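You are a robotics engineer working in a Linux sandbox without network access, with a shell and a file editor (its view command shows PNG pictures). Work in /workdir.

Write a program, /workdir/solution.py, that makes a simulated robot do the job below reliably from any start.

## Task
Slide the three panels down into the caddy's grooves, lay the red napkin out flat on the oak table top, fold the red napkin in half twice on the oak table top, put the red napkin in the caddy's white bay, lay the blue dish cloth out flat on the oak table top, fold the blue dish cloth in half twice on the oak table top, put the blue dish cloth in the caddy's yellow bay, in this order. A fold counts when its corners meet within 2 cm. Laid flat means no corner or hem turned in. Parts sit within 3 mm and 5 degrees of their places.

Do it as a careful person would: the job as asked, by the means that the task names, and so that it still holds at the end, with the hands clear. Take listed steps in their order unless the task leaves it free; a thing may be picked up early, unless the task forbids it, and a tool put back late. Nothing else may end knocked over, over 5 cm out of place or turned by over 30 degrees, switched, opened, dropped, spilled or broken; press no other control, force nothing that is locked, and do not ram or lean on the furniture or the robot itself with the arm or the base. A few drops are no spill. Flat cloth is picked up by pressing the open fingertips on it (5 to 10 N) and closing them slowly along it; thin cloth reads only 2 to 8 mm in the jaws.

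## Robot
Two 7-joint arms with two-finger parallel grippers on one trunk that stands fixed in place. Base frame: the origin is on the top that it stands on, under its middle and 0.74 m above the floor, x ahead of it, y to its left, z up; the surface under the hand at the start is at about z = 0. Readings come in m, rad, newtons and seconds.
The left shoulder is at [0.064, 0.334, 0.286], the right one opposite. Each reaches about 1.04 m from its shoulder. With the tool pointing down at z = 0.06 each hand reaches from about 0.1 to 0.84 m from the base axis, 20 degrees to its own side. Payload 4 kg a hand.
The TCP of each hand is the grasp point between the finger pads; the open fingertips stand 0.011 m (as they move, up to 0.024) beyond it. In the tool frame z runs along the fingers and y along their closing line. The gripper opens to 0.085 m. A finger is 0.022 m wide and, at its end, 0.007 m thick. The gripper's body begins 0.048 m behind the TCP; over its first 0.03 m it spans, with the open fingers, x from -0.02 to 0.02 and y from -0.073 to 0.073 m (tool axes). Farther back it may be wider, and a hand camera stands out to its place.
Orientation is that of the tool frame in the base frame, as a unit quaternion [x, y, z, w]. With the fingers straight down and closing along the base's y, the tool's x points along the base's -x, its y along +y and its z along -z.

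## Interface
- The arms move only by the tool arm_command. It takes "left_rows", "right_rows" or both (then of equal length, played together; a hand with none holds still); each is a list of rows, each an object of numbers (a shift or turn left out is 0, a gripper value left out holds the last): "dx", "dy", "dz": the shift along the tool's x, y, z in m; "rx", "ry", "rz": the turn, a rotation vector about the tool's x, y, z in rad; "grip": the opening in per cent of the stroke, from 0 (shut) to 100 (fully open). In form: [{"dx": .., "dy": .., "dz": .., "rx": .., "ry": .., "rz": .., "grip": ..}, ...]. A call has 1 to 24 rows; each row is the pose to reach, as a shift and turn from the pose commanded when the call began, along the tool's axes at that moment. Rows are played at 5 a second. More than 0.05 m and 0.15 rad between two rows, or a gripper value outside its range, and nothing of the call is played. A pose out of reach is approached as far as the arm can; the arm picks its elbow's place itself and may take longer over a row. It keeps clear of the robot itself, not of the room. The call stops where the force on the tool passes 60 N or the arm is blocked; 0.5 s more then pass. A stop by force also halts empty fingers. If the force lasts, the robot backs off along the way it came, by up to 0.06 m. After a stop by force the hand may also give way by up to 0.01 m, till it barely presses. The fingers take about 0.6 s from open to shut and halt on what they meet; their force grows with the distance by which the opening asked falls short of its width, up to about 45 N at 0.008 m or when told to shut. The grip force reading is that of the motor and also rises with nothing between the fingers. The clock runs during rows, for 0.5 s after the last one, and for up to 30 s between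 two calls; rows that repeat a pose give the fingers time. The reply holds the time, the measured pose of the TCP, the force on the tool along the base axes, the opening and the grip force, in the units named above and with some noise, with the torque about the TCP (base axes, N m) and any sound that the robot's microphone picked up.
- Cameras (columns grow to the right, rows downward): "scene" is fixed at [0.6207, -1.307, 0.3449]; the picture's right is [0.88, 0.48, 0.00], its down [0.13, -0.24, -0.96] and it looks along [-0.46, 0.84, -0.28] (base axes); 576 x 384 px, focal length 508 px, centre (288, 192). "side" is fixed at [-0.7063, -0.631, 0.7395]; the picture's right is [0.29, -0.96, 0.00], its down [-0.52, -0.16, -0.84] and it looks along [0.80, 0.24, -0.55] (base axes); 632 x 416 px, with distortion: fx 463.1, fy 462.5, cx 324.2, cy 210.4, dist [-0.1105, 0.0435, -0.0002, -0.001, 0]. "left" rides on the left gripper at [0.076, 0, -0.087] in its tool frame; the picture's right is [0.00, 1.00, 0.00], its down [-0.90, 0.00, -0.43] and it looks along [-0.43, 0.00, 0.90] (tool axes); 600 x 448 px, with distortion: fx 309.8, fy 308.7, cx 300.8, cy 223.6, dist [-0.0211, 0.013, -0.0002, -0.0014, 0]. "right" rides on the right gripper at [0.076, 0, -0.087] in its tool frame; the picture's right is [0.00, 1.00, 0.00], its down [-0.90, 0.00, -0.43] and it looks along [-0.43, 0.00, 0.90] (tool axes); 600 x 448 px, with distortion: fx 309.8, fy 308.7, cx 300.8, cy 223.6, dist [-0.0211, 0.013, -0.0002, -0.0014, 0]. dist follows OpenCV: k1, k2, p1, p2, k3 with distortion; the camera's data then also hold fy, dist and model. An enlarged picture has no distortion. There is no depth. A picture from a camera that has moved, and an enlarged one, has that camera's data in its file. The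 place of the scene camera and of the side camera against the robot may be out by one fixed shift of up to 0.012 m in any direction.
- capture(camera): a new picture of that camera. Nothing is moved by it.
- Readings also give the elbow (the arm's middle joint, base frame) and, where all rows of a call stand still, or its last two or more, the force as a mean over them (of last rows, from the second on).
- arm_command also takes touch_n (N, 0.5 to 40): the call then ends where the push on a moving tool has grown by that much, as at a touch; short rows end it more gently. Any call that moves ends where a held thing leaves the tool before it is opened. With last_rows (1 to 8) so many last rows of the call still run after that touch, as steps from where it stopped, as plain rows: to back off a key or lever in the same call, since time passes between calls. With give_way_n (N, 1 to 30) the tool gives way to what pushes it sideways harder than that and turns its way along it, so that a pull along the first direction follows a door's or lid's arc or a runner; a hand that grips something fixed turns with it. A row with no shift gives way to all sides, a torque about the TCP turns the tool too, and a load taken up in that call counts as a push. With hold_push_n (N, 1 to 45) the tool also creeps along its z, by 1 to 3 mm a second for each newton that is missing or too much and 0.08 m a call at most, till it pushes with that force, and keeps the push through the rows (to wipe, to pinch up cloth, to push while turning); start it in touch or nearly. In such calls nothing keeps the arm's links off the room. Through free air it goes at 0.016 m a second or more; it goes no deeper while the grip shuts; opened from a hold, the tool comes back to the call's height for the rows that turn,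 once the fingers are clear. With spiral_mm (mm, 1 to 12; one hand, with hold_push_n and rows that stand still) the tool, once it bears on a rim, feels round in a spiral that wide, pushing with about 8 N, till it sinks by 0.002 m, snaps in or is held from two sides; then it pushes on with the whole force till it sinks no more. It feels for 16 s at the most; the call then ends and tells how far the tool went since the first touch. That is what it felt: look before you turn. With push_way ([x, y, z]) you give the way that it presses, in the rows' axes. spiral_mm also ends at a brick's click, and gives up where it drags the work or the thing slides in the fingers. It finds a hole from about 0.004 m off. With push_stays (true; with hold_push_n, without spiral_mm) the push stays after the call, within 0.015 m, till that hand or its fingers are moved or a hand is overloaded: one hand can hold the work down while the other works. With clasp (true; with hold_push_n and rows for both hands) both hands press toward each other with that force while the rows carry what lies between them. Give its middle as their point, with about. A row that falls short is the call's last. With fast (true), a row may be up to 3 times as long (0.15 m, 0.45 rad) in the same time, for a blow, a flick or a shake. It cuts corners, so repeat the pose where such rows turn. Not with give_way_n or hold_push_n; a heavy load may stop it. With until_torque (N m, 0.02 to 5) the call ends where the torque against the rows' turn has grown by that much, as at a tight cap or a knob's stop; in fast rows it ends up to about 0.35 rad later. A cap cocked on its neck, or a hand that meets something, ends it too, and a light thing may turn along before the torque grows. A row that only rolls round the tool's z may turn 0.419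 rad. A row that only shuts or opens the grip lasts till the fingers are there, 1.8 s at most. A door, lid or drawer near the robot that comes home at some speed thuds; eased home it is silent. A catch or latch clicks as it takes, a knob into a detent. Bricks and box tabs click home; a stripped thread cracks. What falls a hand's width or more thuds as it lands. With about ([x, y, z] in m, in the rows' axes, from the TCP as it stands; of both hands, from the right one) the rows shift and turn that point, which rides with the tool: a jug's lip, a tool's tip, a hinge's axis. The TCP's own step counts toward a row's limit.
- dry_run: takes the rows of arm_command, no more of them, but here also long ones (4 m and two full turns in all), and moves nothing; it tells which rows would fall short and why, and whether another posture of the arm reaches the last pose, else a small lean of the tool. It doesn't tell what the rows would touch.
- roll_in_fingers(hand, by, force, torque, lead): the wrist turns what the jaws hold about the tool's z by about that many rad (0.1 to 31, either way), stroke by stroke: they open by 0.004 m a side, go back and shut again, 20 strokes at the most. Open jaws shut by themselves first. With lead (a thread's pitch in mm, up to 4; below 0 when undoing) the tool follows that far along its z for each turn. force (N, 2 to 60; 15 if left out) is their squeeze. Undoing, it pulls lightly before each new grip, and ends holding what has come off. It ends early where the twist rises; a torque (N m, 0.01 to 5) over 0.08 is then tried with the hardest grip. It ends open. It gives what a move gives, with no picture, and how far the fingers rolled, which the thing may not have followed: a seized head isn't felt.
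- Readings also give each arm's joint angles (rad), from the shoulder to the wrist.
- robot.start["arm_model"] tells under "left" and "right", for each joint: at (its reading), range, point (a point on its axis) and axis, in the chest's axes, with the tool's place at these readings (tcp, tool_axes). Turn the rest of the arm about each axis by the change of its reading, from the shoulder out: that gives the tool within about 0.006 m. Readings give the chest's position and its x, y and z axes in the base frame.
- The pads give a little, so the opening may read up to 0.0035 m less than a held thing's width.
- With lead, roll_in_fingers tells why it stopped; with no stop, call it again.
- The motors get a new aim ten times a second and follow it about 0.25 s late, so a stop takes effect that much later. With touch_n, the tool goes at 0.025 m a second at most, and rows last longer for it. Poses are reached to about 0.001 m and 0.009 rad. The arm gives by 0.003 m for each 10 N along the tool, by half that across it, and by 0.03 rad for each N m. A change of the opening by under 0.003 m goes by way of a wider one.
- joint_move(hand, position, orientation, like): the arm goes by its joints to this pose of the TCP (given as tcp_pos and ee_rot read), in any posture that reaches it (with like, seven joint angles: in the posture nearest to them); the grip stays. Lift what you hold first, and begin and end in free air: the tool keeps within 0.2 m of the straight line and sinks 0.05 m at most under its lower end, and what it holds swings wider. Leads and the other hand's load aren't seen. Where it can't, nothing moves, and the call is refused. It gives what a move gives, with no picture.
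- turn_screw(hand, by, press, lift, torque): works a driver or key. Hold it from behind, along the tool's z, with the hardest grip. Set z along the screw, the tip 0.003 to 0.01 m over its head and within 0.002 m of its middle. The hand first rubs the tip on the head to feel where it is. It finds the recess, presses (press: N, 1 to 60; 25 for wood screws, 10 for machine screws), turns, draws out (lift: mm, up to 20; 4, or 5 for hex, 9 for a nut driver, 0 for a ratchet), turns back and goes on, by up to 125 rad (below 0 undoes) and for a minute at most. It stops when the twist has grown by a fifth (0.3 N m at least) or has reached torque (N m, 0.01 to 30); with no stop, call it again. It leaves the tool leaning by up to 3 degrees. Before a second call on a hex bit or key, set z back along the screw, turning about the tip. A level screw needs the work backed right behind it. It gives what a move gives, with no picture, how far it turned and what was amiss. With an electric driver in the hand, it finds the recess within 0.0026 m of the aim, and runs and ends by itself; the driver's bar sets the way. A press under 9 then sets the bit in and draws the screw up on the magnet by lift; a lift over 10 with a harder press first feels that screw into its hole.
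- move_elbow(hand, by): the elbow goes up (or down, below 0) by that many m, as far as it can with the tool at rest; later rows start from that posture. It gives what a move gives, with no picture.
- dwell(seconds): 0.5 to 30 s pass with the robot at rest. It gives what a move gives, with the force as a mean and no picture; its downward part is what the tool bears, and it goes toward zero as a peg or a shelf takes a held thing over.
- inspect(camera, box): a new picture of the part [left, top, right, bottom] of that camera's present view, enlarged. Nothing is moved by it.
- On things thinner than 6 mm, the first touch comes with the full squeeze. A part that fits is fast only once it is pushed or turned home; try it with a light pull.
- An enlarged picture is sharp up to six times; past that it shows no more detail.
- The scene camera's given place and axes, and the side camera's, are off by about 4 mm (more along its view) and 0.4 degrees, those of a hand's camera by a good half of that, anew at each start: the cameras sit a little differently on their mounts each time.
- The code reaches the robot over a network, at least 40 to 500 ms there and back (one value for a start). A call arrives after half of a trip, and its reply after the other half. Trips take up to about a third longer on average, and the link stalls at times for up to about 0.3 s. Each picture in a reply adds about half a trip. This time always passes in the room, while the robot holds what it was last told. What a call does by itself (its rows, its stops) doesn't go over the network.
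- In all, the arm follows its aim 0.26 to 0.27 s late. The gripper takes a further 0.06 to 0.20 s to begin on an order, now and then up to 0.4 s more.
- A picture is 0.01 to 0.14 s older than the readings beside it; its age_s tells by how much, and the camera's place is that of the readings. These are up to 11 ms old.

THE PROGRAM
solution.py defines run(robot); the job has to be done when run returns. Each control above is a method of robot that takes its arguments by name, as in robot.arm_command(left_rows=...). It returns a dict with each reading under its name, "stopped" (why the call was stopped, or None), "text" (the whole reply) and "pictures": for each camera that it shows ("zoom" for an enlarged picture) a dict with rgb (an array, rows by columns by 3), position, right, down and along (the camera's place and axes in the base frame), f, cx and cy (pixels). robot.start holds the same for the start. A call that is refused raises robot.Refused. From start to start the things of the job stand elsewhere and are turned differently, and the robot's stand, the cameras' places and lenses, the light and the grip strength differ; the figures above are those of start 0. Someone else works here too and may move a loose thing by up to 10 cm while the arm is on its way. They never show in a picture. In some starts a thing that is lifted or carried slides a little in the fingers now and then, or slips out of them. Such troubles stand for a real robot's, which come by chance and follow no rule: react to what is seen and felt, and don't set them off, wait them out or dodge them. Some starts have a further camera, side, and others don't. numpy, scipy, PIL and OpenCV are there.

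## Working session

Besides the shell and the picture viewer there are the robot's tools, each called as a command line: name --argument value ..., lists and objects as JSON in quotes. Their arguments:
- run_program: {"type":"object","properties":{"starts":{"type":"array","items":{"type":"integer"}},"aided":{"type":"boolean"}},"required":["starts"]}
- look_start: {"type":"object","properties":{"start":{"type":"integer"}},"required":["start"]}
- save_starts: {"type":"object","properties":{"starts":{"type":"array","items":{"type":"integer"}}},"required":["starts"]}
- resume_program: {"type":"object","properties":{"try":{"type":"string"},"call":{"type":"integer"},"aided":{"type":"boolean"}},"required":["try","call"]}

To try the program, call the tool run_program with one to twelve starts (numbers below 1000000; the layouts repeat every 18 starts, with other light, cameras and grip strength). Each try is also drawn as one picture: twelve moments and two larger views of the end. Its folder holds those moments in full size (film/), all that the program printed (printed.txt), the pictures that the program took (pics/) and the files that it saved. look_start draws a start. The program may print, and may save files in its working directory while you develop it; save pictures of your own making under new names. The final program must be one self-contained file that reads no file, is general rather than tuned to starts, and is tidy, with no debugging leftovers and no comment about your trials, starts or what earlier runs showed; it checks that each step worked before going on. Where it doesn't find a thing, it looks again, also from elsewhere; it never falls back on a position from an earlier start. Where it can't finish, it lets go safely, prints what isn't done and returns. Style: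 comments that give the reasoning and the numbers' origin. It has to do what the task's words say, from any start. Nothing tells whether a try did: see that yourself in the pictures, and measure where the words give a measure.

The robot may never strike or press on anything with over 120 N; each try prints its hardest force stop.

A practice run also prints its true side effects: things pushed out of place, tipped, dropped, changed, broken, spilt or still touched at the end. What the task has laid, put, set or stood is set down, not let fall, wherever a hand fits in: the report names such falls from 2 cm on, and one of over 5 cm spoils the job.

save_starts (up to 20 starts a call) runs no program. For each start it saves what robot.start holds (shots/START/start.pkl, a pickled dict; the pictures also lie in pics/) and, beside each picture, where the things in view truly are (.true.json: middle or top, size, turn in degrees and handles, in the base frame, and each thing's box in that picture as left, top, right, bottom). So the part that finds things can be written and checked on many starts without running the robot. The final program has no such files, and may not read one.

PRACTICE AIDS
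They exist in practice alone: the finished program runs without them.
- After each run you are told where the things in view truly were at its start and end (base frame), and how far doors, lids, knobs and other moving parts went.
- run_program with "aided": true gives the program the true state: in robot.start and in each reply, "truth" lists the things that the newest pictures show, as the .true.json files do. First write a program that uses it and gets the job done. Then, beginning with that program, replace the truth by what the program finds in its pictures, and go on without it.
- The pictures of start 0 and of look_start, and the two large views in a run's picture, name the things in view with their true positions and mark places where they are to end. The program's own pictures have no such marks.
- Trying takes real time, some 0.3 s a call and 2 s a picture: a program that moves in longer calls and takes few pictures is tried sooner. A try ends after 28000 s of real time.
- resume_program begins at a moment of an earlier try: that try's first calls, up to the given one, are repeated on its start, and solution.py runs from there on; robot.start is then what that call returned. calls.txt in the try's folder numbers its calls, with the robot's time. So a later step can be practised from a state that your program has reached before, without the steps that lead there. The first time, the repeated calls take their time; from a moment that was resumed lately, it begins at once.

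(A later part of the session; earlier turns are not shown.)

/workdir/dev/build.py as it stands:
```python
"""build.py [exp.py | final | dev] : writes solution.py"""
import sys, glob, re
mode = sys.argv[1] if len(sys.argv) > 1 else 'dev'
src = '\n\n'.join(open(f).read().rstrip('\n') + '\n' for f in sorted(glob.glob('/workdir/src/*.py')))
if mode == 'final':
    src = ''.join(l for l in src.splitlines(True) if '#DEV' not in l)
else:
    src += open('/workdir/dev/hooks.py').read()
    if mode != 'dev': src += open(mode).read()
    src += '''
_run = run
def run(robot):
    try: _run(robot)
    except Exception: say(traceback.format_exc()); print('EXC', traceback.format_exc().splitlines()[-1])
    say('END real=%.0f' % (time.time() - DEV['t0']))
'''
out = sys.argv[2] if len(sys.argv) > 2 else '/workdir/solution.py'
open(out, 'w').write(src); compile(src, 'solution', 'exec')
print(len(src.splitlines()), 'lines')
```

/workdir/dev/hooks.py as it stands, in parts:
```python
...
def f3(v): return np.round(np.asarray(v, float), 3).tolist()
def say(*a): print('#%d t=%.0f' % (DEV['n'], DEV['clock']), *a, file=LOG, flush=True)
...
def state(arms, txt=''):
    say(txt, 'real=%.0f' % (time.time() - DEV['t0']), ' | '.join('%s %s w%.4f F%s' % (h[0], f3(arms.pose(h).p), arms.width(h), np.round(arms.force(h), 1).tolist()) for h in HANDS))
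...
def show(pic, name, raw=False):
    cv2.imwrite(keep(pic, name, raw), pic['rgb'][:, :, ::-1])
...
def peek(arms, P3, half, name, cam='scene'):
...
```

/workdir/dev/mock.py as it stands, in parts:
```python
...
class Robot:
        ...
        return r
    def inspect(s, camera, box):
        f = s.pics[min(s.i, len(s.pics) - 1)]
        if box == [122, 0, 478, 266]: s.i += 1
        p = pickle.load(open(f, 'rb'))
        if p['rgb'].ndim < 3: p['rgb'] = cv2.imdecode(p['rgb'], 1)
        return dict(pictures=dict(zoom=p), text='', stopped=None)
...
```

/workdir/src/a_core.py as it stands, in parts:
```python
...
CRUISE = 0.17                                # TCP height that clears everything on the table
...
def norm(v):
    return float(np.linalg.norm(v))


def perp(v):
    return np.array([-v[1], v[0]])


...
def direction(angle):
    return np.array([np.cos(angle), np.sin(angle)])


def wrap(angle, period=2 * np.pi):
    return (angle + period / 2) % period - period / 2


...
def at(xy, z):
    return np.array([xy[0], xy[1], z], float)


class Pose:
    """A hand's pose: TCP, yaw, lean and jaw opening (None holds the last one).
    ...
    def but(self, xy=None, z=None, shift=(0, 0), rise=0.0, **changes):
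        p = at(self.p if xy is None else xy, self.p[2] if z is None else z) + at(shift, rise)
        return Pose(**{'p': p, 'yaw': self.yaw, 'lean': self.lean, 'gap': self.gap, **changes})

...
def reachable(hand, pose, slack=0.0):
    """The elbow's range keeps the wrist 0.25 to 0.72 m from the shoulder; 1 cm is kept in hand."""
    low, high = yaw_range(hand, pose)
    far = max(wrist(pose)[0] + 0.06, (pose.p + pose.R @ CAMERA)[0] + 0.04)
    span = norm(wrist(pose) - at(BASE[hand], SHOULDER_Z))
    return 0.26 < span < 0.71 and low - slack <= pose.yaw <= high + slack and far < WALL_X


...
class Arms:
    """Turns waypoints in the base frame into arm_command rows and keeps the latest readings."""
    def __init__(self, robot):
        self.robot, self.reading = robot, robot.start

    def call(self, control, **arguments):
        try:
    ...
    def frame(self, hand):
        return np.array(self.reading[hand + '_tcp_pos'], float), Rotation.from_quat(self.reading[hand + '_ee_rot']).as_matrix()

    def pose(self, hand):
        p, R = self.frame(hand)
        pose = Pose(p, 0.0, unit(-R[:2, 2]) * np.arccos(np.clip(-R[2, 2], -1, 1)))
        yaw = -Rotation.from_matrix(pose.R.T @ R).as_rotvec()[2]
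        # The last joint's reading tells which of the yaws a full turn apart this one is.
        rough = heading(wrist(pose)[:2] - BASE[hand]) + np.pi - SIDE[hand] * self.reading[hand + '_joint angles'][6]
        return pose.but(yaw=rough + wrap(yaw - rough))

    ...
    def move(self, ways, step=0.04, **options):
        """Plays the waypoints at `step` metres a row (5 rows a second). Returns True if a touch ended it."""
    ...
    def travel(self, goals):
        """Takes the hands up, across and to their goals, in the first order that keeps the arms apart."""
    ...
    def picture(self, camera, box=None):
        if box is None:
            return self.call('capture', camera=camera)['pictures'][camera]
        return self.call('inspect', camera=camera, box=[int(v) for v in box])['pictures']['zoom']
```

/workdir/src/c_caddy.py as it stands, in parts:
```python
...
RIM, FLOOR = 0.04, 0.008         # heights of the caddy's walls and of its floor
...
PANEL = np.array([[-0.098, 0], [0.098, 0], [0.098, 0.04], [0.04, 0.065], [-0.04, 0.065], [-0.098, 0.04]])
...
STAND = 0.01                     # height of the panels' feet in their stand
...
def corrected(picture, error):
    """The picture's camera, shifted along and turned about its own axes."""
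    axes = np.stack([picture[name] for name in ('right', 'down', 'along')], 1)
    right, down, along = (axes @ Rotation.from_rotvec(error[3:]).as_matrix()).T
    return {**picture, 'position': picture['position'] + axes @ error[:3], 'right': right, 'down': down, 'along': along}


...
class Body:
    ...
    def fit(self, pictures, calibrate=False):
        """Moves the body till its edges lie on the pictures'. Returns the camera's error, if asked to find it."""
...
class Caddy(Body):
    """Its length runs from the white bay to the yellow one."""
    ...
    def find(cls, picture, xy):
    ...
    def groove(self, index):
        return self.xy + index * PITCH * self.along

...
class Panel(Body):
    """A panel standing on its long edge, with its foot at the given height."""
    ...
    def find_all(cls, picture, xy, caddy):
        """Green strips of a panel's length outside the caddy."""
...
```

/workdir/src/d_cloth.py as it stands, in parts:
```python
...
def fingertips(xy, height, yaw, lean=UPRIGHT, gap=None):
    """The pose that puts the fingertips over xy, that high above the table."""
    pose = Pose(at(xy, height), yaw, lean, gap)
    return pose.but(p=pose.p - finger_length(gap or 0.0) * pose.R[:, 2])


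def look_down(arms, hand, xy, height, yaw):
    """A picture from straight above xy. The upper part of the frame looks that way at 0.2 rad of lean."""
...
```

```bash
cd /workdir && head -12 runs/012_start0/calls.txt | cut -c1-250; ls runs/012_start0/pics | head; cat runs/012_start0/printed.txt | head; head -30 runs/012_start0/log.txt | cut -c1-250; du -sh runs; df -h /workdir | tail -1
```

```text
1 4.0 s arm_command
2 7.7 s arm_command
3 8.6 s arm_command
4 8.8 s inspect
5 10.4 s arm_command
6 11.3 s arm_command
7 11.4 s inspect
8 14.0 s arm_command
9 14.9 s arm_command
10 15.1 s inspect
11 20.1 s arm_command
12 21.0 s arm_command
000_left.json
000_left.png
000_right.json
000_right.png
000_scene.json
000_scene.png
000_side.json
000_side.png
005_zoom.json
005_zoom.png
#22 t=37 down gap 0.050 real=60 l [0.352, 0.175, 0.022] w0.0505 F[0.8, 0.1, 1.2] | r [0.4, -0.48, 0.301] w0.0853 F[-0.3, 0.4, 0.3]
#23 t=44 pinched real=88 l [0.353, 0.175, 0.025] w0.0021 F[-0.4, -0.1, 5.5] | r [0.4, -0.48, 0.301] w0.0853 F[0.3, 0.2, -0.4]
#33 t=72 down gap 0.050 real=158 l [0.408, 0.112, 0.022] w0.0500 F[-0.2, -0.4, 0.3] | r [0.285, -0.066, 0.023] w0.0502 F[-0.5, -1.1, 1.2]
#34 t=80 pinched real=197 l [0.408, 0.11, 0.025] w0.0018 F[-0.3, -1.8, 8.5] | r [0.287, -0.064, 0.026] w0.0024 F[1.4, 1.4, 6.0]
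#36 t=86 taut real=220 l [0.591, 0.109, 0.341] w0.0018 F[-0.2, -2.3, 0.1] | r [0.589, -0.106, 0.342] w0.0024 F[-0.2, 2.1, 0.5]
#42 t=100 RESULT plain A658 None
#45 t=108 down gap 0.050 real=270 l [0.507, 0.061, 0.022] w0.0505 F[0.0, -0.6, 0.0] | r [0.448, -0.167, 0.022] w0.0505 F[-0.6, -0.3, -0.2]
#46 t=116 pinched real=291 l [0.506, 0.054, 0.025] w0.0018 F[-2.4, -5.8, 8.3] | r [0.45, -0.162, 0.026] w0.0077 F[0.5, 7.1, 7.1]
#48 t=121 taut real=315 l [0.231, 0.111, 0.342] w0.0018 F[0.4, -3.1, -0.1] | r [0.23, -0.111, 0.343] w0.0020 F[0.7, 3.3, -1.1]
#53 t=134 RESULT plain A722 7 28 8 15
#56 t=144 down gap 0.050 real=363 l [0.31, 0.102, 0.022] w0.0502 F[0.2, 0.2, 0.4] | r [0.313, -0.116, 0.022] w0.0502 F[0.2, 0.0, 0.2]
#57 t=152 pinched real=391 l [0.311, 0.099, 0.025] w0.0019 F[0.7, -4.9, 5.9] | r [0.314, -0.114, 0.025] w0.0020 F[1.5, 3.0, 6.2]
#59 t=159 taut real=422 l [0.231, 0.109, 0.342] w0.0019 F[0.5, -1.3, 1.0] | r [0.231, -0.11, 0.343] w0.0020 F[0.3, 2.2, -1.1]
#66 t=176 RESULT flipwipe A749 10 4 9 8
#73 t=186 pressed real=504 l [0.38, 0.381, 0.3] w0.0851 F[-0.1, -0.1, 0.3] | r [0.348, -0.162, 0.023] w0.0406 F[0.5, 0.2, 2.9]
#78 t=196 pressed real=531 l [0.38, 0.38, 0.3] w0.0851 F[-0.4, 0.0, 0.0] | r [0.588, 0.068, 0.024] w0.0396 F[-0.7, -0.4, 5.0]
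#83 t=207 pressed real=555 l [0.35, 0.075, 0.024] w0.0365 F[-0.2, 0.2, 4.3] | r [0.402, -0.38, 0.3] w0.0852 F[-0.1, 0.1, 0.2]
#87 t=214 RESULT ironP A750 7 3 9 7
#92 t=223 pressed real=589 l [0.38, 0.38, 0.3] w0.0851 F[-0.1, 0.0, 0.2] | r [0.58, 0.06, 0.022] w0.0497 F[-1.0, -0.7, 5.3]
#96 t=230 RESULT ironZ A750 8 4 8 7
#99 t=240 down gap 0.050 real=617 l [0.353, 0.073, 0.022] w0.0505 F[0.4, -1.3, 1.2] | r [0.35, -0.162, 0.022] w0.0501 F[0.1, 0.1, 1.2]
#100 t=248 pinched real=660 l [0.355, 0.069, 0.025] w0.0020 F[0.7, -4.7, 6.2] | r [0.35, -0.158, 0.025] w0.0018 F[0.5, 4.5, 9.4]
#102 t=255 taut real=691 l [0.23, 0.116, 0.342] w0.0020 F[0.8, -1.5, -0.2] | r [0.232, -0.116, 0.343] w0.0018 F[-0.6, 1.5, -0.2]
#107 t=268 RESULT flipplain A748 5 11 7 4
#112 t=277 pressed real=755 l [0.379, 0.381, 0.3] w0.0853 F[0.4, -0.0, -0.0] | r [0.546, -0.122, 0.025] w0.0296 F[0.1, -0.8, 5.1]
#116 t=282 RESULT ironF A750 6 11 7 3
#121 t=291 pressed real=792 l [0.38, 0.379, 0.301] w0.0853 F[0.2, -0.0, -0.0] | r [0.533, -0.111, 0.022] w0.0520 F[-0.6, 1.0, 5.2]
#125 t=297 RESULT ironZ A753 6 9 8 3
#129 t=309 down gap 0.050 real=821 l [0.308, -0.001, 0.022] w0.0505 F[-0.1, -0.6, 0.9] | r [0.537, -0.003, 0.022] w0.0505 F[0.3, 0.6, 0.4]
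#130 t=319 pinched real=873 l [0.309, -0.002, 0.025] w0.0020 F[0.2, 0.3, 8.7] | r [0.539, -0.001, 0.025] w0.0023 F[0.7, -0.7, 7.0]
1.4G	runs
/dev/vda        252G  2.9G   79G   4% /
```

```bash
cd /workdir
python3 - <<'E'
s=open('/workdir/src/a_core.py').read()
s=s.replace("""        self.robot, self.reading = robot, robot.start
""","""        self.robot, self.reading = robot, robot.start
        self.camera_error = {}
""")
s=s.replace("""        if box is None:
            return self.call('capture', camera=camera)['pictures'][camera]
        return self.call('inspect', camera=camera, box=[int(v) for v in box])['pictures']['zoom']
""","""        if box is None:
            picture = self.call('capture', camera=camera)['pictures'][camera]
        else:
            picture = self.call('inspect', camera=camera, box=[int(v) for v in box])['pictures']['zoom']
        return corrected(picture, self.camera_error.get(camera, np.zeros(6)))
""")
open('/workdir/src/a_core.py','w').write(s)
E
cat >> dev/hooks.py <<'E'
def true_panel(arms, tag, xy=None):
    arms.call('capture', camera='scene'); p, R = arms.frame('right'); p = p if xy is None else at(xy, 0.04)
    T = [t for t in DEV['truth'] or [] if t['name'] == 'caddy panel']; C = [t for t in DEV['truth'] or [] if t['name'] == 'linen caddy']
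    if not T: return say(tag, 'no truth')
    t = min(T, key=lambda t: norm(np.array(t['centre']) - p)); u = direction(arms.pose('right').yaw); d = np.array(t['centre']) - p
    say('TRUE', tag, 'along %.1f across %.1f dz %.1f' % (1e3 * d[:2] @ u, 1e3 * d[:2] @ perp(u), 1e3 * d[2]), t['yaw'], t['tilt'], t['foot_top_z'], C and (C[0]['centre'][:2], C[0]['yaw']))
E
cat > dev/exp11.py <<'E'

def run(robot):
    a = Arms(robot); h = 'right'; H = PANEL[:, 1].max()
    pics = [look_down(a, h, np.array([0.17, -0.66]), 0.6, np.pi / 2)]
    caddy = Caddy.find(pics[0], (0.17, -0.66)); rough = Panel.find_all(pics[0], (0.1, -0.75), caddy)
    pics += [look_down(a, h, caddy.xy, 0.5, yaw) for yaw in (1.45 * np.pi, 0.5 * np.pi)]
    a.camera_error[h] = caddy.fit(pics, True); say('caddy', f3(caddy.xy), caddy.yaw, caddy.match, f3(a.camera_error[h]))
    stand = np.mean([p.xy for p in rough], 0)
    for index in (-1, 0, 1):
        if index > -1: pic = look_down(a, h, caddy.xy + 0.0 * X, 0.5, np.pi / 2); show(pic, 'caddy', True); caddy.fit([pic]); say('caddy', f3(caddy.xy), caddy.yaw, caddy.match)
        pic = look_down(a, h, stand, 0.36, np.pi / 2); show(pic, 'stand', True)
        panel = min(Panel.find_all(pic, stand, caddy), key=lambda p: norm(p.xy - caddy.xy)); panel.fit([pic]); say('panel', f3(panel.xy), panel.yaw, panel.match)
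        goal = caddy.groove(index); yaw1 = np.pi / 2 + wrap(caddy.yaw, np.pi); yaw0 = np.pi + wrap(panel.yaw, np.pi)
        lean = next(l for l in np.arange(0, 0.5, 0.05) if all(reachable(h, Pose(at(goal, z), yaw1, -l * direction(yaw1))) for z in (0.06, CRUISE)))
        P = lambda xy, foot, yaw, gap=None: Pose(at(xy, foot + H - 0.012), yaw, -lean * direction(yaw), gap)
        a.travel({h: P(panel.xy, STAND + 0.05, yaw0, 0.028)}); a.move({h: P(panel.xy, STAND + 0.05, yaw0)})
        show(a.picture(h), 'above', True)
        t = a.move({h: P(panel.xy, STAND, yaw0)}, step=0.01, touch_n=4); state(a, 'down %s lean %.2f' % (t, lean)); true_panel(a, 'open')
        a.move({h: [P(panel.xy, STAND, yaw0, g) for g in (0.02, 0.012, 0, 0)]}); state(a, 'gripped'); true_panel(a, 'gripped')
        a.move({h: P(panel.xy, STAND + 0.03, yaw0)}, step=0.01); state(a, 'lifted')
        true_panel(a, 'lifted')
        a.travel({h: P(goal, RIM + 0.015, yaw1)}); a.move({h: P(goal, RIM + 0.015, yaw1)}); state(a, 'hover'); true_panel(a, 'hover')
        show(a.picture(h), 'hover', True); peek(a, at(goal, 0.07), 0.14, 'zhover')
        t = a.move({h: P(goal, FLOOR - 0.006, yaw1)}, step=0.005, touch_n=8); state(a, 'in %s foot %.4f T%s' % (t, a.pose(h).p[2] - H + 0.012, a.reading[h + '_ft_torque'])); true_panel(a, 'in')
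        if a.pose(h).p[2] - H + 0.012 > FLOOR + 0.003:
            r = a.call('arm_command', right_rows=[{}] * 3, hold_push_n=12, spiral_mm=5); state(a, 'spiral foot %.4f' % (a.pose(h).p[2] - H + 0.012)); true_panel(a, 'spiral')
        p = a.pose(h); a.move({h: [p.but(gap=0.02), p.but(gap=0.028), p.but(gap=0.028), p.but(rise=0.05), p.but(rise=0.05, gap=0), p.but(rise=0.05), p.but(rise=0.05)]}, step=0.025)
        top = fingertips(goal, FLOOR + H - 0.006, yaw1, p.lean)
        t = a.move({h: top}, step=0.005, touch_n=10); state(a, 'pressed %s over %.4f' % (t, a.pose(h).p[2] - top.p[2] - 0.006)); true_panel(a, 'pressed', goal)
    for xy in (caddy.xy, caddy.groove(0.5), caddy.groove(-0.5)):
        try: show(look_down(a, h, xy, 0.5, np.pi / 2), 'done', True)
        except Trouble as t: say('TROUBLE', t)
E
python3 dev/build.py dev/exp11.py && python3 - <<'E'
import re
s=open('/workdir/dev/mock.py').read()
s=s.replace("    def inspect(s","    def capture(s, camera): return dict(pictures={camera: s.start['pictures'][camera]}, text='', stopped=None)\n    def inspect(s")
open('/workdir/dev/mock.py','w').write(s)
E
R=runs/012_start0; python3 dev/mock.py 0 $R/p001* $R/p005* $R/p002* $R/p003* $R/p002* $R/p003* $R/p002* $R/p003* | cut -c1-200
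```

```text
903 lines
#10 t=22 caddy [0.187, -0.548] 0.1296169703667192 1.0 [-0.002, 0.001, -0.001, -0.0, 0.0, -0.005]
#13 t=25 panel [0.09, -0.759] -0.3220457161926598 1.0
#17 t=31 down False lean 0.00 real=2 l [0.38, 0.38, 0.3] w0.0850 F[0.6, 0.4, 0.4] | r [0.09, -0.759, 0.063] w0.0280 F[0.1, -0.4, 0.5]
#18 t=31 open no truth
#19 t=33 gripped real=2 l [0.38, 0.38, 0.3] w0.0850 F[0.6, 0.4, 0.4] | r [0.09, -0.759, 0.063] w0.0020 F[0.1, -0.4, 0.5]
#20 t=33 gripped no truth
#21 t=34 lifted real=2 l [0.38, 0.38, 0.3] w0.0850 F[0.6, 0.4, 0.4] | r [0.09, -0.759, 0.093] w0.0020 F[0.1, -0.4, 0.5]
#22 t=34 lifted no truth
#24 t=39 hover real=2 l [0.38, 0.38, 0.3] w0.0850 F[0.6, 0.4, 0.4] | r [-0.006, -0.573, 0.108] w0.0020 F[0.1, -0.4, 0.5]
#25 t=39 hover no truth
#28 t=42 in False foot 0.0020 T[0.02, 0.02, 0.04] real=2 l [0.38, 0.38, 0.3] w0.0850 F[0.6, 0.4, 0.4] | r [-0.006, -0.573, 0.055] w0.0020 F[0.1, -0.4, 0.5]
#29 t=42 in no truth
#31 t=46 pressed False over -0.0060 real=2 l [0.38, 0.38, 0.3] w0.0850 F[0.6, 0.4, 0.4] | r [-0.006, -0.573, 0.091] w0.0020 F[0.1, -0.4, 0.5]
#32 t=46 pressed no truth
#35 t=49 caddy [0.187, -0.548] 0.129645828799107 1.0
#38 t=52 panel [0.09, -0.759] -0.3220457161926598 1.0
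#42 t=58 down False lean 0.00 real=3 l [0.38, 0.38, 0.3] w0.0850 F[0.6, 0.4, 0.4] | r [0.09, -0.759, 0.063] w0.0280 F[0.1, -0.4, 0.5]
#43 t=58 open no truth
#44 t=60 gripped real=3 l [0.38, 0.38, 0.3] w0.0850 F[0.6, 0.4, 0.4] | r [0.09, -0.759, 0.063] w0.0020 F[0.1, -0.4, 0.5]
#45 t=60 gripped no truth
#46 t=62 lifted real=3 l [0.38, 0.38, 0.3] w0.0850 F[0.6, 0.4, 0.4] | r [0.09, -0.759, 0.093] w0.0020 F[0.1, -0.4, 0.5]
#47 t=62 lifted no truth
#49 t=66 hover real=3 l [0.38, 0.38, 0.3] w0.0850 F[0.6, 0.4, 0.4] | r [0.187, -0.548, 0.108] w0.0020 F[0.1, -0.4, 0.5]
#50 t=66 hover no truth
#53 t=69 in False foot 0.0020 T[0.02, 0.02, 0.04] real=4 l [0.38, 0.38, 0.3] w0.0850 F[0.6, 0.4, 0.4] | r [0.187, -0.548, 0.055] w0.0020 F[0.1, -0.4, 0.5]
#54 t=69 in no truth
#56 t=73 pressed False over -0.0060 real=4 l [0.38, 0.38, 0.3] w0.0850 F[0.6, 0.4, 0.4] | r [0.187, -0.548, 0.091] w0.0020 F[0.1, -0.4, 0.5]
#57 t=73 pressed no truth
#60 t=76 caddy [0.187, -0.548] 0.12964632936946952 1.0
#63 t=79 panel [0.09, -0.759] -0.3220457161926598 1.0
#67 t=85 down False lean 0.00 real=5 l [0.38, 0.38, 0.3] w0.0850 F[0.6, 0.4, 0.4] | r [0.09, -0.759, 0.063] w0.0280 F[0.1, -0.4, 0.5]
#68 t=85 open no truth
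#69 t=87 gripped real=5 l [0.38, 0.38, 0.3] w0.0850 F[0.6, 0.4, 0.4] | r [0.09, -0.759, 0.063] w0.0020 F[0.1, -0.4, 0.5]
#70 t=87 gripped no truth
#71 t=89 lifted real=5 l [0.38, 0.38, 0.3] w0.0850 F[0.6, 0.4, 0.4] | r [0.09, -0.759, 0.093] w0.0020 F[0.1, -0.4, 0.5]
#72 t=89 lifted no truth
#74 t=93 hover real=5 l [0.38, 0.38, 0.3] w0.0850 F[0.6, 0.4, 0.4] | r [0.38, -0.522, 0.108] w0.0020 F[0.1, -0.4, 0.5]
#75 t=93 hover no truth
#78 t=96 in False foot 0.0020 T[0.02, 0.02, 0.04] real=5 l [0.38, 0.38, 0.3] w0.0850 F[0.6, 0.4, 0.4] | r [0.38, -0.522, 0.055] w0.0020 F[0.1, -0.4, 0.5]
#79 t=96 in no truth
#81 t=100 pressed False over -0.0060 real=5 l [0.38, 0.38, 0.3] w0.0850 F[0.6, 0.4, 0.4] | r [0.38, -0.522, 0.091] w0.0020 F[0.1, -0.4, 0.5]
#82 t=100 pressed no truth
#91 t=109 END real=5
```

run_program --starts '[18,19,20,21,22,23,24,25,26,33,34,35]' --aided true

```text
start 18: the program ran to its end; ended at 41 s after 23 calls; force stops 0; side effects: none; picture: runs/014_start18/film.png
truly, at the start (base frame, m): linen caddy middle [0.188, -0.547, 0.02], turned -83.0 degrees; caddy panel middle [0.091, -0.759, 0.043], turned -19.0 degrees; caddy panel middle [0.076, -0.802, 0.043], turned -19.0 degrees; caddy panel middle [0.061, -0.846, 0.043], turned -19.0 degrees; red napkin middle [0.369, 0.272, 0.014]; oak table top top [0.33, -0.28, 0.0], turned 90.0 degrees; caddy's white bay top [0.091, -0.56, 0.008], turned -83.0 degrees; blue dish cloth middle [0.403, -0.829, 0.019]; caddy's yellow bay top [0.285, -0.535, 0.008], turned -83.0 degrees
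truly, at the end (base frame, m): linen caddy middle [0.188, -0.547, 0.02], turned -83.0 degrees; caddy panel middle [0.073, -0.619, 0.034], turned -43.0 degrees; caddy panel middle [0.075, -0.804, 0.043], turned -19.0 degrees; caddy panel middle [0.06, -0.848, 0.043], turned -19.0 degrees; red napkin middle [0.369, 0.272, 0.014]; oak table top top [0.33, -0.28, 0.0], turned 90.0 degrees; caddy's white bay top [0.091, -0.56, 0.008], turned -83.0 degrees; blue dish cloth middle [0.403, -0.829, 0.019]; caddy's yellow bay top [0.285, -0.535, 0.008], turned -83.0 degrees; slotted stand middle [0.075, -0.804, 0.012], turned -109.0 degrees
EXC <run_path>.Trouble: stopped in row 11 (right hand): the held thing left the tool; the commanded pose is now the measured one

start 19: the program ran to its end; ended at 162 s after 97 calls; force stops 0; side effects: none; picture: runs/014_start19/film.png
truly, at the start (base frame, m): linen caddy middle [0.19, -0.547, 0.02], turned -84.0 degrees; caddy panel middle [0.091, -0.776, 0.043], turned 9.0 degrees; caddy panel middle [0.098, -0.821, 0.043], turned 9.0 degrees; caddy panel middle [0.105, -0.867, 0.043], turned 9.0 degrees; red napkin middle [0.362, 0.302, 0.015]; oak table top top [0.33, -0.28, 0.0], turned 90.0 degrees; caddy's white bay top [0.093, -0.557, 0.008], turned -84.0 degrees; blue dish cloth middle [0.375, -0.843, 0.019]; caddy's yellow bay top [0.287, -0.537, 0.008], turned -84.0 degrees
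truly, at the end (base frame, m): linen caddy middle [0.185, -0.549, 0.02], turned -84.0 degrees; caddy panel middle [-0.009, -0.567, 0.055], turned -84.0 degrees; caddy panel middle [0.185, -0.548, 0.055], turned -84.0 degrees; caddy panel middle [0.38, -0.528, 0.055], turned -84.0 degrees; red napkin middle [0.362, 0.302, 0.015]; oak table top top [0.33, -0.28, 0.0], turned 90.0 degrees; caddy's white bay top [0.088, -0.559, 0.008], turned -84.0 degrees; blue dish cloth middle [0.375, -0.843, 0.019]; caddy's yellow bay top [0.282, -0.54, 0.008], turned -84.0 degrees

start 20: the program ran to its end; ended at 155 s after 77 calls; force stops 0; side effects: none; picture: runs/014_start20/film.png
truly, at the start (base frame, m): linen caddy middle [0.202, -0.557, 0.02], turned -81.0 degrees; caddy panel middle [0.105, -0.768, 0.043], turned -2.0 degrees; caddy panel middle [0.103, -0.814, 0.043], turned -2.0 degrees; caddy panel middle [0.102, -0.86, 0.043], turned -2.0 degrees; red napkin middle [0.389, 0.311, 0.014]; oak table top top [0.33, -0.28, 0.0], turned 90.0 degrees; caddy's white bay top [0.106, -0.572, 0.008], turned -81.0 degrees; blue dish cloth middle [0.336, -0.821, 0.017]; caddy's yellow bay top [0.299, -0.543, 0.008], turned -81.0 degrees
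truly, at the end (base frame, m): linen caddy middle [0.205, -0.556, 0.02], turned -81.0 degrees; caddy panel middle [0.013, -0.589, 0.055], turned -81.0 degrees; caddy panel middle [0.206, -0.558, 0.055], turned -81.0 degrees; caddy panel middle [0.34, -0.579, 0.061], turned -67.0 degrees; red napkin middle [0.389, 0.311, 0.014]; oak table top top [0.33, -0.28, 0.0], turned 90.0 degrees; caddy's white bay top [0.109, -0.572, 0.008], turned -81.0 degrees; blue dish cloth middle [0.336, -0.821, 0.017]; caddy's yellow bay top [0.302, -0.54, 0.008], turned -81.0 degrees; slotted stand middle [0.103, -0.816, 0.012], turned -93.0 degrees
EXC <run_path>.Trouble: stopped in row 15 (right hand): the held thing left the tool; the commanded pose is now the measured one

start 21: the program ran to its end; ended at 196 s after 97 calls; force stops 0; side effects: none; picture: runs/014_start21/film.png
truly, at the start (base frame, m): linen caddy middle [0.165, -0.546, 0.02], turned -90.0 degrees; caddy panel middle [0.07, -0.73, 0.043], turned 18.0 degrees; caddy panel middle [0.085, -0.774, 0.043], turned 18.0 degrees; caddy panel middle [0.099, -0.818, 0.043], turned 18.0 degrees; red napkin middle [0.329, 0.259, 0.014]; oak table top top [0.33, -0.23, 0.0], turned 90.0 degrees; caddy's white bay top [0.068, -0.547, 0.008], turned -90.0 degrees; blue dish cloth middle [0.364, -0.823, 0.017]; caddy's yellow bay top [0.263, -0.546, 0.008], turned -90.0 degrees
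truly, at the end (base frame, m): linen caddy middle [0.166, -0.569, 0.02], turned -91.0 degrees; caddy panel middle [-0.029, -0.562, 0.055], turned -91.0 degrees; caddy panel middle [0.166, -0.567, 0.055], turned -91.0 degrees; caddy panel middle [0.361, -0.572, 0.055], turned -92.0 degrees; red napkin middle [0.329, 0.259, 0.014]; oak table top top [0.33, -0.23, 0.0], turned 90.0 degrees; caddy's white bay top [0.068, -0.567, 0.008], turned -91.0 degrees; blue dish cloth middle [0.364, -0.823, 0.017]; caddy's yellow bay top [0.263, -0.572, 0.008], turned -91.0 degrees

start 22: the program ran to its end; ended at 164 s after 95 calls; force stops 0; side effects: none; picture: runs/014_start22/film.png
truly, at the start (base frame, m): linen caddy middle [0.175, -0.535, 0.02], turned -83.0 degrees; caddy panel middle [0.088, -0.745, 0.043], turned -21.0 degrees; caddy panel middle [0.071, -0.788, 0.043], turned -21.0 degrees; caddy panel middle [0.055, -0.831, 0.043], turned -21.0 degrees; red napkin middle [0.37, 0.283, 0.018]; oak table top top [0.33, -0.28, 0.0], turned 90.0 degrees; caddy's white bay top [0.079, -0.548, 0.008], turned -83.0 degrees; blue dish cloth middle [0.343, -0.813, 0.019]; caddy's yellow bay top [0.272, -0.523, 0.008], turned -83.0 degrees
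truly, at the end (base frame, m): linen caddy middle [0.177, -0.536, 0.02], turned -83.0 degrees; caddy panel middle [-0.017, -0.56, 0.041], turned -83.0 degrees; caddy panel middle [0.177, -0.534, 0.055], turned -83.0 degrees; caddy panel middle [0.371, -0.509, 0.055], turned -83.0 degrees; red napkin middle [0.37, 0.283, 0.018]; oak table top top [0.33, -0.28, 0.0], turned 90.0 degrees; caddy's white bay top [0.081, -0.548, 0.008], turned -83.0 degrees; blue dish cloth middle [0.343, -0.813, 0.019]; caddy's yellow bay top [0.274, -0.524, 0.008], turned -83.0 degrees

start 23: the program ran to its end; ended at 124 s after 91 calls; force stops 0; side effects: none; picture: runs/014_start23/film.png
truly, at the start (base frame, m): linen caddy middle [0.186, -0.562, 0.02], turned -96.0 degrees; caddy panel middle [0.078, -0.748, 0.043], turned 7.0 degrees; caddy panel middle [0.084, -0.794, 0.043], turned 7.0 degrees; caddy panel middle [0.089, -0.84, 0.043], turned 7.0 degrees; red napkin middle [0.417, 0.29, 0.013]; oak table top top [0.33, -0.28, 0.0], turned 90.0 degrees; caddy's white bay top [0.09, -0.551, 0.008], turned -96.0 degrees; blue dish cloth middle [0.31, -0.805, 0.022]; caddy's yellow bay top [0.283, -0.573, 0.008], turned -96.0 degrees
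truly, at the end (base frame, m): linen caddy middle [0.185, -0.562, 0.02], turned -96.0 degrees; caddy panel middle [-0.009, -0.541, 0.041], turned -96.0 degrees; caddy panel middle [0.185, -0.562, 0.041], turned -96.0 degrees; caddy panel middle [0.379, -0.584, 0.041], turned -96.0 degrees; red napkin middle [0.417, 0.29, 0.013]; oak table top top [0.33, -0.28, 0.0], turned 90.0 degrees; caddy's white bay top [0.089, -0.551, 0.008], turned -96.0 degrees; blue dish cloth middle [0.31, -0.805, 0.022]; caddy's yellow bay top [0.282, -0.573, 0.008], turned -96.0 degrees

start 24: the program ran to its end; ended at 179 s after 97 calls; force stops 0; side effects: none; picture: runs/014_start24/film.png
truly, at the start (base frame, m): linen caddy middle [0.198, -0.524, 0.02], turned -83.0 degrees; caddy panel middle [0.097, -0.75, 0.043], turned -6.0 degrees; caddy panel middle [0.092, -0.795, 0.043], turned -6.0 degrees; caddy panel middle [0.087, -0.841, 0.043], turned -6.0 degrees; red napkin middle [0.336, 0.238, 0.016]; oak table top top [0.33, -0.28, 0.0], turned 90.0 degrees; caddy's white bay top [0.102, -0.536, 0.008], turned -83.0 degrees; blue dish cloth middle [0.331, -0.828, 0.02]; caddy's yellow bay top [0.295, -0.512, 0.008], turned -83.0 degrees
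truly, at the end (base frame, m): linen caddy middle [0.209, -0.517, 0.02], turned -85.0 degrees; caddy panel middle [0.015, -0.535, 0.055], turned -85.0 degrees; caddy panel middle [0.21, -0.519, 0.055], turned -85.0 degrees; caddy panel middle [0.404, -0.503, 0.055], turned -85.0 degrees; red napkin middle [0.336, 0.238, 0.016]; oak table top top [0.33, -0.28, 0.0], turned 90.0 degrees; caddy's white bay top [0.112, -0.525, 0.008], turned -85.0 degrees; blue dish cloth middle [0.331, -0.828, 0.02]; caddy's yellow bay top [0.307, -0.51, 0.008], turned -85.0 degrees

start 25: the program ran to its end; ended at 187 s after 97 calls; force stops 0; side effects: none; picture: runs/014_start25/film.png
truly, at the start (base frame, m): linen caddy middle [0.2, -0.545, 0.02], turned -90.0 degrees; caddy panel middle [0.069, -0.743, 0.043], turned 7.0 degrees; caddy panel middle [0.075, -0.789, 0.043], turned 7.0 degrees; caddy panel middle [0.081, -0.834, 0.043], turned 7.0 degrees; red napkin middle [0.372, 0.271, 0.013]; oak table top top [0.33, -0.28, 0.0], turned 90.0 degrees; caddy's white bay top [0.103, -0.544, 0.008], turned -90.0 degrees; blue dish cloth middle [0.347, -0.847, 0.022]; caddy's yellow bay top [0.298, -0.545, 0.008], turned -90.0 degrees
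truly, at the end (base frame, m): linen caddy middle [0.191, -0.542, 0.02], turned -92.0 degrees; caddy panel middle [-0.004, -0.538, 0.055], turned -92.0 degrees; caddy panel middle [0.191, -0.544, 0.055], turned -92.0 degrees; caddy panel middle [0.386, -0.546, 0.055], turned -92.0 degrees; red napkin middle [0.372, 0.271, 0.013]; oak table top top [0.33, -0.28, 0.0], turned 90.0 degrees; caddy's white bay top [0.094, -0.539, 0.008], turned -92.0 degrees; blue dish cloth middle [0.347, -0.847, 0.022]; caddy's yellow bay top [0.289, -0.545, 0.008], turned -92.0 degrees

start 26: the program ran to its end; ended at 184 s after 97 calls; force stops 0; side effects: none; picture: runs/014_start26/film.png
truly, at the start (base frame, m): linen caddy middle [0.185, -0.554, 0.02], turned -88.0 degrees; caddy panel middle [0.076, -0.759, 0.043], turned 9.0 degrees; caddy panel middle [0.083, -0.804, 0.043], turned 9.0 degrees; caddy panel middle [0.091, -0.85, 0.043], turned 9.0 degrees; red napkin middle [0.336, 0.287, 0.014]; oak table top top [0.33, -0.28, 0.0], turned 90.0 degrees; caddy's white bay top [0.088, -0.558, 0.008], turned -88.0 degrees; blue dish cloth middle [0.361, -0.831, 0.015]; caddy's yellow bay top [0.283, -0.55, 0.008], turned -88.0 degrees
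truly, at the end (base frame, m): linen caddy middle [0.175, -0.548, 0.02], turned -88.0 degrees; caddy panel middle [-0.02, -0.557, 0.055], turned -88.0 degrees; caddy panel middle [0.175, -0.549, 0.041], turned -88.0 degrees; caddy panel middle [0.37, -0.544, 0.055], turned -88.0 degrees; red napkin middle [0.336, 0.287, 0.014]; oak table top top [0.33, -0.28, 0.0], turned 90.0 degrees; caddy's white bay top [0.078, -0.552, 0.008], turned -88.0 degrees; blue dish cloth middle [0.361, -0.831, 0.015]; caddy's yellow bay top [0.273, -0.545, 0.008], turned -88.0 degrees

start 33: the program ran to its end; ended at 140 s after 93 calls; force stops 0; side effects: none; picture: runs/014_start33/film.png
truly, at the start (base frame, m): linen caddy middle [0.165, -0.578, 0.02], turned -84.0 degrees; caddy panel middle [0.089, -0.768, 0.043], turned -14.0 degrees; caddy panel middle [0.078, -0.813, 0.043], turned -14.0 degrees; caddy panel middle [0.067, -0.858, 0.043], turned -14.0 degrees; red napkin middle [0.377, 0.233, 0.015]; oak table top top [0.33, -0.28, 0.0], turned 90.0 degrees; caddy's white bay top [0.068, -0.587, 0.008], turned -84.0 degrees; blue dish cloth middle [0.369, -0.843, 0.024]; caddy's yellow bay top [0.262, -0.568, 0.008], turned -84.0 degrees
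truly, at the end (base frame, m): linen caddy middle [0.163, -0.574, 0.02], turned -85.0 degrees; caddy panel middle [-0.032, -0.592, 0.041], turned -85.0 degrees; caddy panel middle [0.163, -0.574, 0.041], turned -85.0 degrees; caddy panel middle [0.357, -0.554, 0.055], turned -85.0 degrees; red napkin middle [0.377, 0.233, 0.015]; oak table top top [0.33, -0.28, 0.0], turned 90.0 degrees; caddy's white bay top [0.066, -0.583, 0.008], turned -85.0 degrees; blue dish cloth middle [0.369, -0.843, 0.024]; caddy's yellow bay top [0.26, -0.565, 0.008], turned -85.0 degrees

start 34: the program ran to its end; ended at 174 s after 97 calls; force stops 0; side effects: none; picture: runs/014_start34/film.png
truly, at the start (base frame, m): linen caddy middle [0.244, -0.529, 0.02], turned 94.0 degrees; caddy panel middle [0.063, -0.76, 0.043], turned -5.0 degrees; caddy panel middle [0.059, -0.805, 0.043], turned -5.0 degrees; caddy panel middle [0.055, -0.851, 0.043], turned -5.0 degrees; red napkin middle [0.365, 0.314, 0.015]; oak table top top [0.33, -0.28, 0.0], turned 90.0 degrees; caddy's white bay top [0.341, -0.522, 0.008], turned 94.0 degrees; blue dish cloth middle [0.331, -0.828, 0.02]; caddy's yellow bay top [0.147, -0.535, 0.008], turned 94.0 degrees
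truly, at the end (base frame, m): linen caddy middle [0.242, -0.544, 0.02], turned 93.0 degrees; caddy panel middle [0.437, -0.532, 0.055], turned -87.0 degrees; caddy panel middle [0.242, -0.542, 0.055], turned -87.0 degrees; caddy panel middle [0.047, -0.551, 0.055], turned -87.0 degrees; red napkin middle [0.365, 0.314, 0.015]; oak table top top [0.33, -0.28, 0.0], turned 90.0 degrees; caddy's white bay top [0.339, -0.539, 0.008], turned 93.0 degrees; blue dish cloth middle [0.331, -0.828, 0.02]; caddy's yellow bay top [0.145, -0.549, 0.008], turned 93.0 degrees

start 35: the program ran to its end; ended at 153 s after 95 calls; force stops 0; side effects: none; picture: runs/014_start35/film.png
truly, at the start (base frame, m): linen caddy middle [0.203, -0.545, 0.02], turned 104.0 degrees; caddy panel middle [0.078, -0.748, 0.043], turned 7.0 degrees; caddy panel middle [0.084, -0.793, 0.043], turned 7.0 degrees; caddy panel middle [0.09, -0.839, 0.043], turned 7.0 degrees; red napkin middle [0.287, 0.281, 0.014]; oak table top top [0.33, -0.28, 0.0], turned 90.0 degrees; caddy's white bay top [0.298, -0.521, 0.008], turned 104.0 degrees; blue dish cloth middle [0.331, -0.828, 0.02]; caddy's yellow bay top [0.109, -0.569, 0.008], turned 104.0 degrees
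truly, at the end (base frame, m): linen caddy middle [0.204, -0.537, 0.02], turned 105.0 degrees; caddy panel middle [0.393, -0.488, 0.055], turned -75.0 degrees; caddy panel middle [0.205, -0.539, 0.055], turned -75.0 degrees; caddy panel middle [0.016, -0.588, 0.041], turned -75.0 degrees; red napkin middle [0.287, 0.281, 0.014]; oak table top top [0.33, -0.28, 0.0], turned 90.0 degrees; caddy's white bay top [0.298, -0.512, 0.008], turned 105.0 degrees; blue dish cloth middle [0.331, -0.828, 0.02]; caddy's yellow bay top [0.11, -0.563, 0.008], turned 105.0 degrees
```

```bash
cd /workdir && for s in 18 19 23; do echo == $s; sed -E 's/real=[0-9]+ l \[[^|]*\| //' runs/014_start$s/log.txt | cut -c1-260 | grep -v '^ ' | head -42; done
```

```text
== 18
#10 t=22 caddy [0.188, -0.549] 0.12592786903875494 1.0 [0.0, -0.0, -0.005, -0.004, 0.001, -0.001]
#13 t=27 panel [0.091, -0.761] -0.3262608311239234 1.0
#17 t=34 down False lean 0.00 r [0.09, -0.762, 0.062] w0.0281 F[-0.2, 0.6, -0.3]
#18 t=34 TRUE open along 0.2 across -2.7 dz -18.9 -19.0 0 [0.01, 0.075] ([0.188, -0.547], -83.0)
#19 t=36 gripped r [0.091, -0.761, 0.063] w0.0086 F[0.4, 1.0, 0.2]
#20 t=36 TRUE gripped along 1.6 across -0.2 dz -19.8 -19.0 0 [0.01, 0.075] ([0.188, -0.547], -83.0)
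#21 t=38 lifted r [0.09, -0.762, 0.094] w0.0086 F[0.6, 0.1, -1.4]
#22 t=38 TRUE lifted along 1.3 across -0.2 dz -20.9 -18.0 0 [0.041, 0.106] ([0.188, -0.547], -83.0)
#23 t=41 ['stopped in row 11 (right hand): the held thing left the tool; the commanded pose is now the measured one']
#23 t=41 Traceback (most recent call last):
<run_path>.Trouble: stopped in row 11 (right hand): the held thing left the tool; the commanded pose is now the measured one

#23 t=41 END real=66
== 19
#10 t=22 caddy [0.189, -0.548] 0.10636483498569842 1.0 [-0.002, -0.001, 0.001, -0.002, 0.002, 0.001]
#13 t=27 panel [0.09, -0.777] -2.9869718021603453 1.0
#17 t=35 down False lean 0.00 r [0.089, -0.777, 0.063] w0.0284 F[0.1, -0.1, 0.0]
#18 t=35 TRUE open along -1.8 across -0.5 dz -20.0 9.0 0 [0.01, 0.075] ([0.19, -0.547], -84.0)
#19 t=37 gripped r [0.091, -0.777, 0.063] w0.0088 F[0.2, 0.3, 0.1]
#20 t=37 TRUE gripped along -0.4 across -0.0 dz -20.2 9.0 0 [0.01, 0.075] ([0.19, -0.547], -84.0)
#21 t=38 lifted r [0.09, -0.778, 0.093] w0.0088 F[0.1, 0.0, -0.4]
#22 t=38 TRUE lifted along -0.2 across 0.0 dz -20.3 9.0 0 [0.04, 0.105] ([0.19, -0.547], -84.0)
#24 t=43 hover r [-0.005, -0.57, 0.107] w0.0088 F[0.7, -0.8, 0.0]
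#25 t=43 TRUE hover along -0.4 across -0.3 dz -24.4 -84.0 0 [0.05, 0.116] ([0.19, -0.547], -84.0)
#28 t=46 in True foot 0.0256 T[-0.12, -0.06, 0.04] r [-0.005, -0.568, 0.079] w0.0088 F[0.9, 1.7, 1.3]
#29 t=46 TRUE in along -0.9 across 0.1 dz -23.6 -84.0 8 [0.009, 0.102] ([0.189, -0.549], -83.0)
#30 t=63 ['the right tool went since the first touch: [-0.0052, 0.0025, -0.0009]']
#30 t=63 spiral foot 0.0245 r [-0.011, -0.566, 0.078] w0.0091 F[0.1, 0.3, 7.2]
#31 t=63 TRUE spiral along -1.4 across 0.6 dz -22.5 -84.0 9 [0.008, 0.102] ([0.184, -0.549], -84.0)
#33 t=68 pressed True over 0.0154 r [-0.008, -0.565, 0.113] w0.0001 F[0.1, -0.3, 0.8]
#34 t=68 TRUE pressed along 2.2 across 5.7 dz 15.0 -84.0 9 [0.008, 0.102] ([0.184, -0.549], -84.0)
#37 t=72 caddy [0.182, -0.551] 0.10026083506055529 1.0
#40 t=77 panel [0.097, -0.823] -2.986696356791704 1.0
#44 t=85 down False lean 0.00 r [0.097, -0.824, 0.062] w0.0283 F[0.2, 0.9, 0.3]
#45 t=85 TRUE open along -1.7 across -1.8 dz -18.7 9.0 0 [0.01, 0.075] ([0.184, -0.549], -84.0)
#46 t=87 gripped r [0.097, -0.823, 0.064] w0.0086 F[-0.1, 0.2, 0.3]
#47 t=87 TRUE gripped along -0.6 across 0.2 dz -20.8 9.0 0 [0.01, 0.075] ([0.184, -0.549], -84.0)
#48 t=88 lifted r [0.098, -0.824, 0.093] w0.0086 F[-0.7, 0.1, -0.7]
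#49 t=88 TRUE lifted along -1.5 across -0.6 dz -21.0 9.0 0 [0.039, 0.105] ([0.184, -0.549], -84.0)
#51 t=93 hover r [0.182, -0.551, 0.108] w0.0086 F[0.0, 0.2, -0.7]
#52 t=93 TRUE hover along -0.8 across 0.4 dz -26.1 -84.0 0 [0.05, 0.115] ([0.184, -0.549], -84.0)
#55 t=95 in True foot 0.0396 T[0.01, -0.02, 0.02] r [0.183, -0.55, 0.093] w0.0086 F[0.8, 0.1, -0.1]
#56 t=95 TRUE in along -1.4 across 0.0 dz -25.6 -84.0 2 [0.031, 0.104] ([0.183, -0.55], -84.0)
#57 t=99 ['the right tool went since the first touch: [0.0002, 0.0037, -0.0109]', 'stopped in row 3 (right hand): it sank and bears again, or is held from two sides; the commanded pose is now the measured one']
#57 t=99 spiral foot 0.0263 r [0.183, -0.546, 0.079] w0.0086 F[0.5, 2.5, 5.2]
#58 t=99 TRUE spiral along -3.3 across 0.0 dz -24.3 -84.0 9 [0.008, 0.102] ([0.183, -0.55], -84.0)
#60 t=104 pressed True over 0.0151 r [0.182, -0.547, 0.112] w0.0001 F[0.6, -1.0, 1.5]
#61 t=104 TRUE pressed along 1.7 across -0.9 dz 15.0 -84.0 9 [0.008, 0.102] ([0.183, -0.55], -84.0)
#64 t=108 caddy [0.182, -0.552] 0.10114570560553922 1.0
#67 t=111 panel [0.104, -0.869] -2.9873663676824807 1.0
#71 t=119 down False lean 0.00 r [0.102, -0.869, 0.062] w0.0277 F[0.6, 0.2, -0.7]
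#72 t=119 TRUE open along -2.7 across -0.3 dz -18.6 9.0 0 [0.01, 0.075] ([0.183, -0.55], -84.0)
#73 t=121 gripped r [0.104, -0.87, 0.063] w0.0090 F[-0.0, 0.2, -0.2]
#74 t=121 TRUE gripped along -1.7 across -0.4 dz -20.0 9.0 0 [0.01, 0.075] ([0.183, -0.55], -84.0)
#75 t=123 lifted r [0.104, -0.869, 0.093] w0.0090 F[-0.7, -0.3, -0.9]
#76 t=123 TRUE lifted along -1.5 across -0.2 dz -20.1 9.0 0 [0.04, 0.105] ([0.183, -0.55], -84.0)
== 23
#10 t=22 caddy [0.185, -0.561] -0.11295463551208539 1.0 [-0.001, 0.003, -0.002, -0.0, -0.003, 0.001]
#13 t=25 panel [0.077, -0.747] -3.0296090856713827 1.0
#17 t=33 down False lean 0.10 r [0.077, -0.746, 0.063] w0.0286 F[-0.2, 0.5, 0.7]
#18 t=33 TRUE open along -0.5 across 2.0 dz -19.7 7.0 0 [0.01, 0.075] ([0.186, -0.562], -96.0)
#19 t=36 gripped r [0.078, -0.748, 0.063] w0.0086 F[0.2, 0.1, 0.0]
#20 t=36 TRUE gripped along -0.2 across 0.1 dz -19.9 6.0 0 [0.01, 0.075] ([0.186, -0.562], -96.0)
#21 t=37 lifted r [0.076, -0.748, 0.093] w0.0086 F[-0.3, -0.7, -1.0]
#22 t=37 TRUE lifted along -0.6 across 0.4 dz -20.4 6.0 0 [0.041, 0.106] ([0.186, -0.562], -96.0)
#24 t=42 hover r [-0.009, -0.54, 0.108] w0.0086 F[-0.7, 0.4, -1.2]
#25 t=42 TRUE hover along -1.2 across -0.3 dz -20.3 -97.0 0 [0.055, 0.121] ([0.186, -0.562], -96.0)
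#28 t=46 in True foot 0.0078 T[-0.03, -0.03, 0.0] r [-0.008, -0.54, 0.061] w0.0086 F[0.2, 0.8, 0.4]
#29 t=46 TRUE in along -0.3 across -0.2 dz -19.8 -96.0 0 [0.008, 0.073] ([0.186, -0.562], -96.0)
#31 t=51 pressed True over 0.0008 r [-0.009, -0.54, 0.098] w0.0001 F[-0.5, -0.1, 1.6]
#32 t=51 TRUE pressed along -0.8 across -0.9 dz 0.0 -96.0 0 [0.008, 0.073] ([0.186, -0.562], -96.0)
#35 t=55 caddy [0.185, -0.561] -0.11312915898709452 1.0
#38 t=60 panel [0.082, -0.793] -3.0295514917823914 1.0
#42 t=67 down False lean 0.00 r [0.082, -0.793, 0.062] w0.0274 F[0.1, 0.0, -1.1]
#43 t=67 TRUE open along -2.4 across 1.3 dz -19.5 7.0 0 [0.01, 0.075] ([0.186, -0.562], -96.0)
#44 t=69 gripped r [0.082, -0.793, 0.064] w0.0086 F[0.2, -0.2, 0.2]
#45 t=69 TRUE gripped along -1.5 across -0.2 dz -20.7 7.0 1 [0.01, 0.075] ([0.186, -0.562], -96.0)
#46 t=70 lifted r [0.082, -0.793, 0.092] w0.0086 F[0.1, 0.5, -0.1]
#47 t=70 TRUE lifted along -0.8 across 0.3 dz -21.3 6.0 0 [0.038, 0.104] ([0.186, -0.562], -96.0)
#49 t=75 hover r [0.185, -0.56, 0.108] w0.0086 F[-0.1, -0.4, -1.6]
#50 t=75 TRUE hover along -0.9 across -0.4 dz -21.5 -97.0 0 [0.054, 0.119] ([0.186, -0.562], -96.0)
#53 t=79 in True foot 0.0087 T[-0.02, 0.0, 0.0] r [0.185, -0.562, 0.062] w0.0086 F[0.1, 0.1, 0.9]
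#54 t=79 TRUE in along -0.3 across 0.1 dz -20.7 -96.0 0 [0.008, 0.073] ([0.186, -0.562], -96.0)
#56 t=84 pressed True over -0.0006 r [0.185, -0.561, 0.097] w0.0001 F[0.5, -0.2, 1.3]
#57 t=84 TRUE pressed along -1.0 across -0.6 dz 0.0 -96.0 0 [0.008, 0.073] ([0.186, -0.562], -96.0)
#60 t=87 caddy [0.184, -0.561] -0.11326594279830256 1.0
#63 t=90 panel [0.087, -0.838] -3.031116708140447 1.0
#67 t=98 down False lean 0.00 r [0.086, -0.838, 0.062] w0.0277 F[-0.7, -0.8, 0.4]
#68 t=98 TRUE open along -2.4 across 1.1 dz -19.4 6.0 0 [0.01, 0.075] ([0.186, -0.562], -96.0)
#69 t=100 gripped r [0.087, -0.838, 0.063] w0.0087 F[-0.0, -0.1, 0.3]
#70 t=100 TRUE gripped along -1.9 across -0.3 dz -20.1 6.0 0 [0.01, 0.075] ([0.186, -0.562], -96.0)
#71 t=102 lifted r [0.088, -0.838, 0.093] w0.0087 F[0.5, -0.3, -0.4]
#72 t=102 TRUE lifted along -1.3 across 0.1 dz -21.2 6.0 0 [0.039, 0.105] ([0.186, -0.562], -96.0)
#74 t=107 hover r [0.378, -0.583, 0.109] w0.0087 F[-0.1, -0.4, -1.0]
#75 t=107 TRUE hover along -1.3 across 0.6 dz -23.8 -96.0 0 [0.052, 0.118] ([0.186, -0.562], -96.0)
#78 t=110 in True foot 0.0108 T[0.03, -0.02, 0.02] r [0.379, -0.583, 0.064] w0.0087 F[0.3, 0.4, 1.5]
#79 t=110 TRUE in along -1.4 across -0.5 dz -22.8 -96.0 0 [0.008, 0.073] ([0.185, -0.562], -96.0)
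#81 t=115 pressed True over -0.0005 r [0.378, -0.584, 0.097] w0.0000 F[0.4, 0.5, 0.6]
#82 t=115 TRUE pressed along -0.5 across -1.2 dz 0.0 -96.0 0 [0.008, 0.073] ([0.185, -0.562], -96.0)
```

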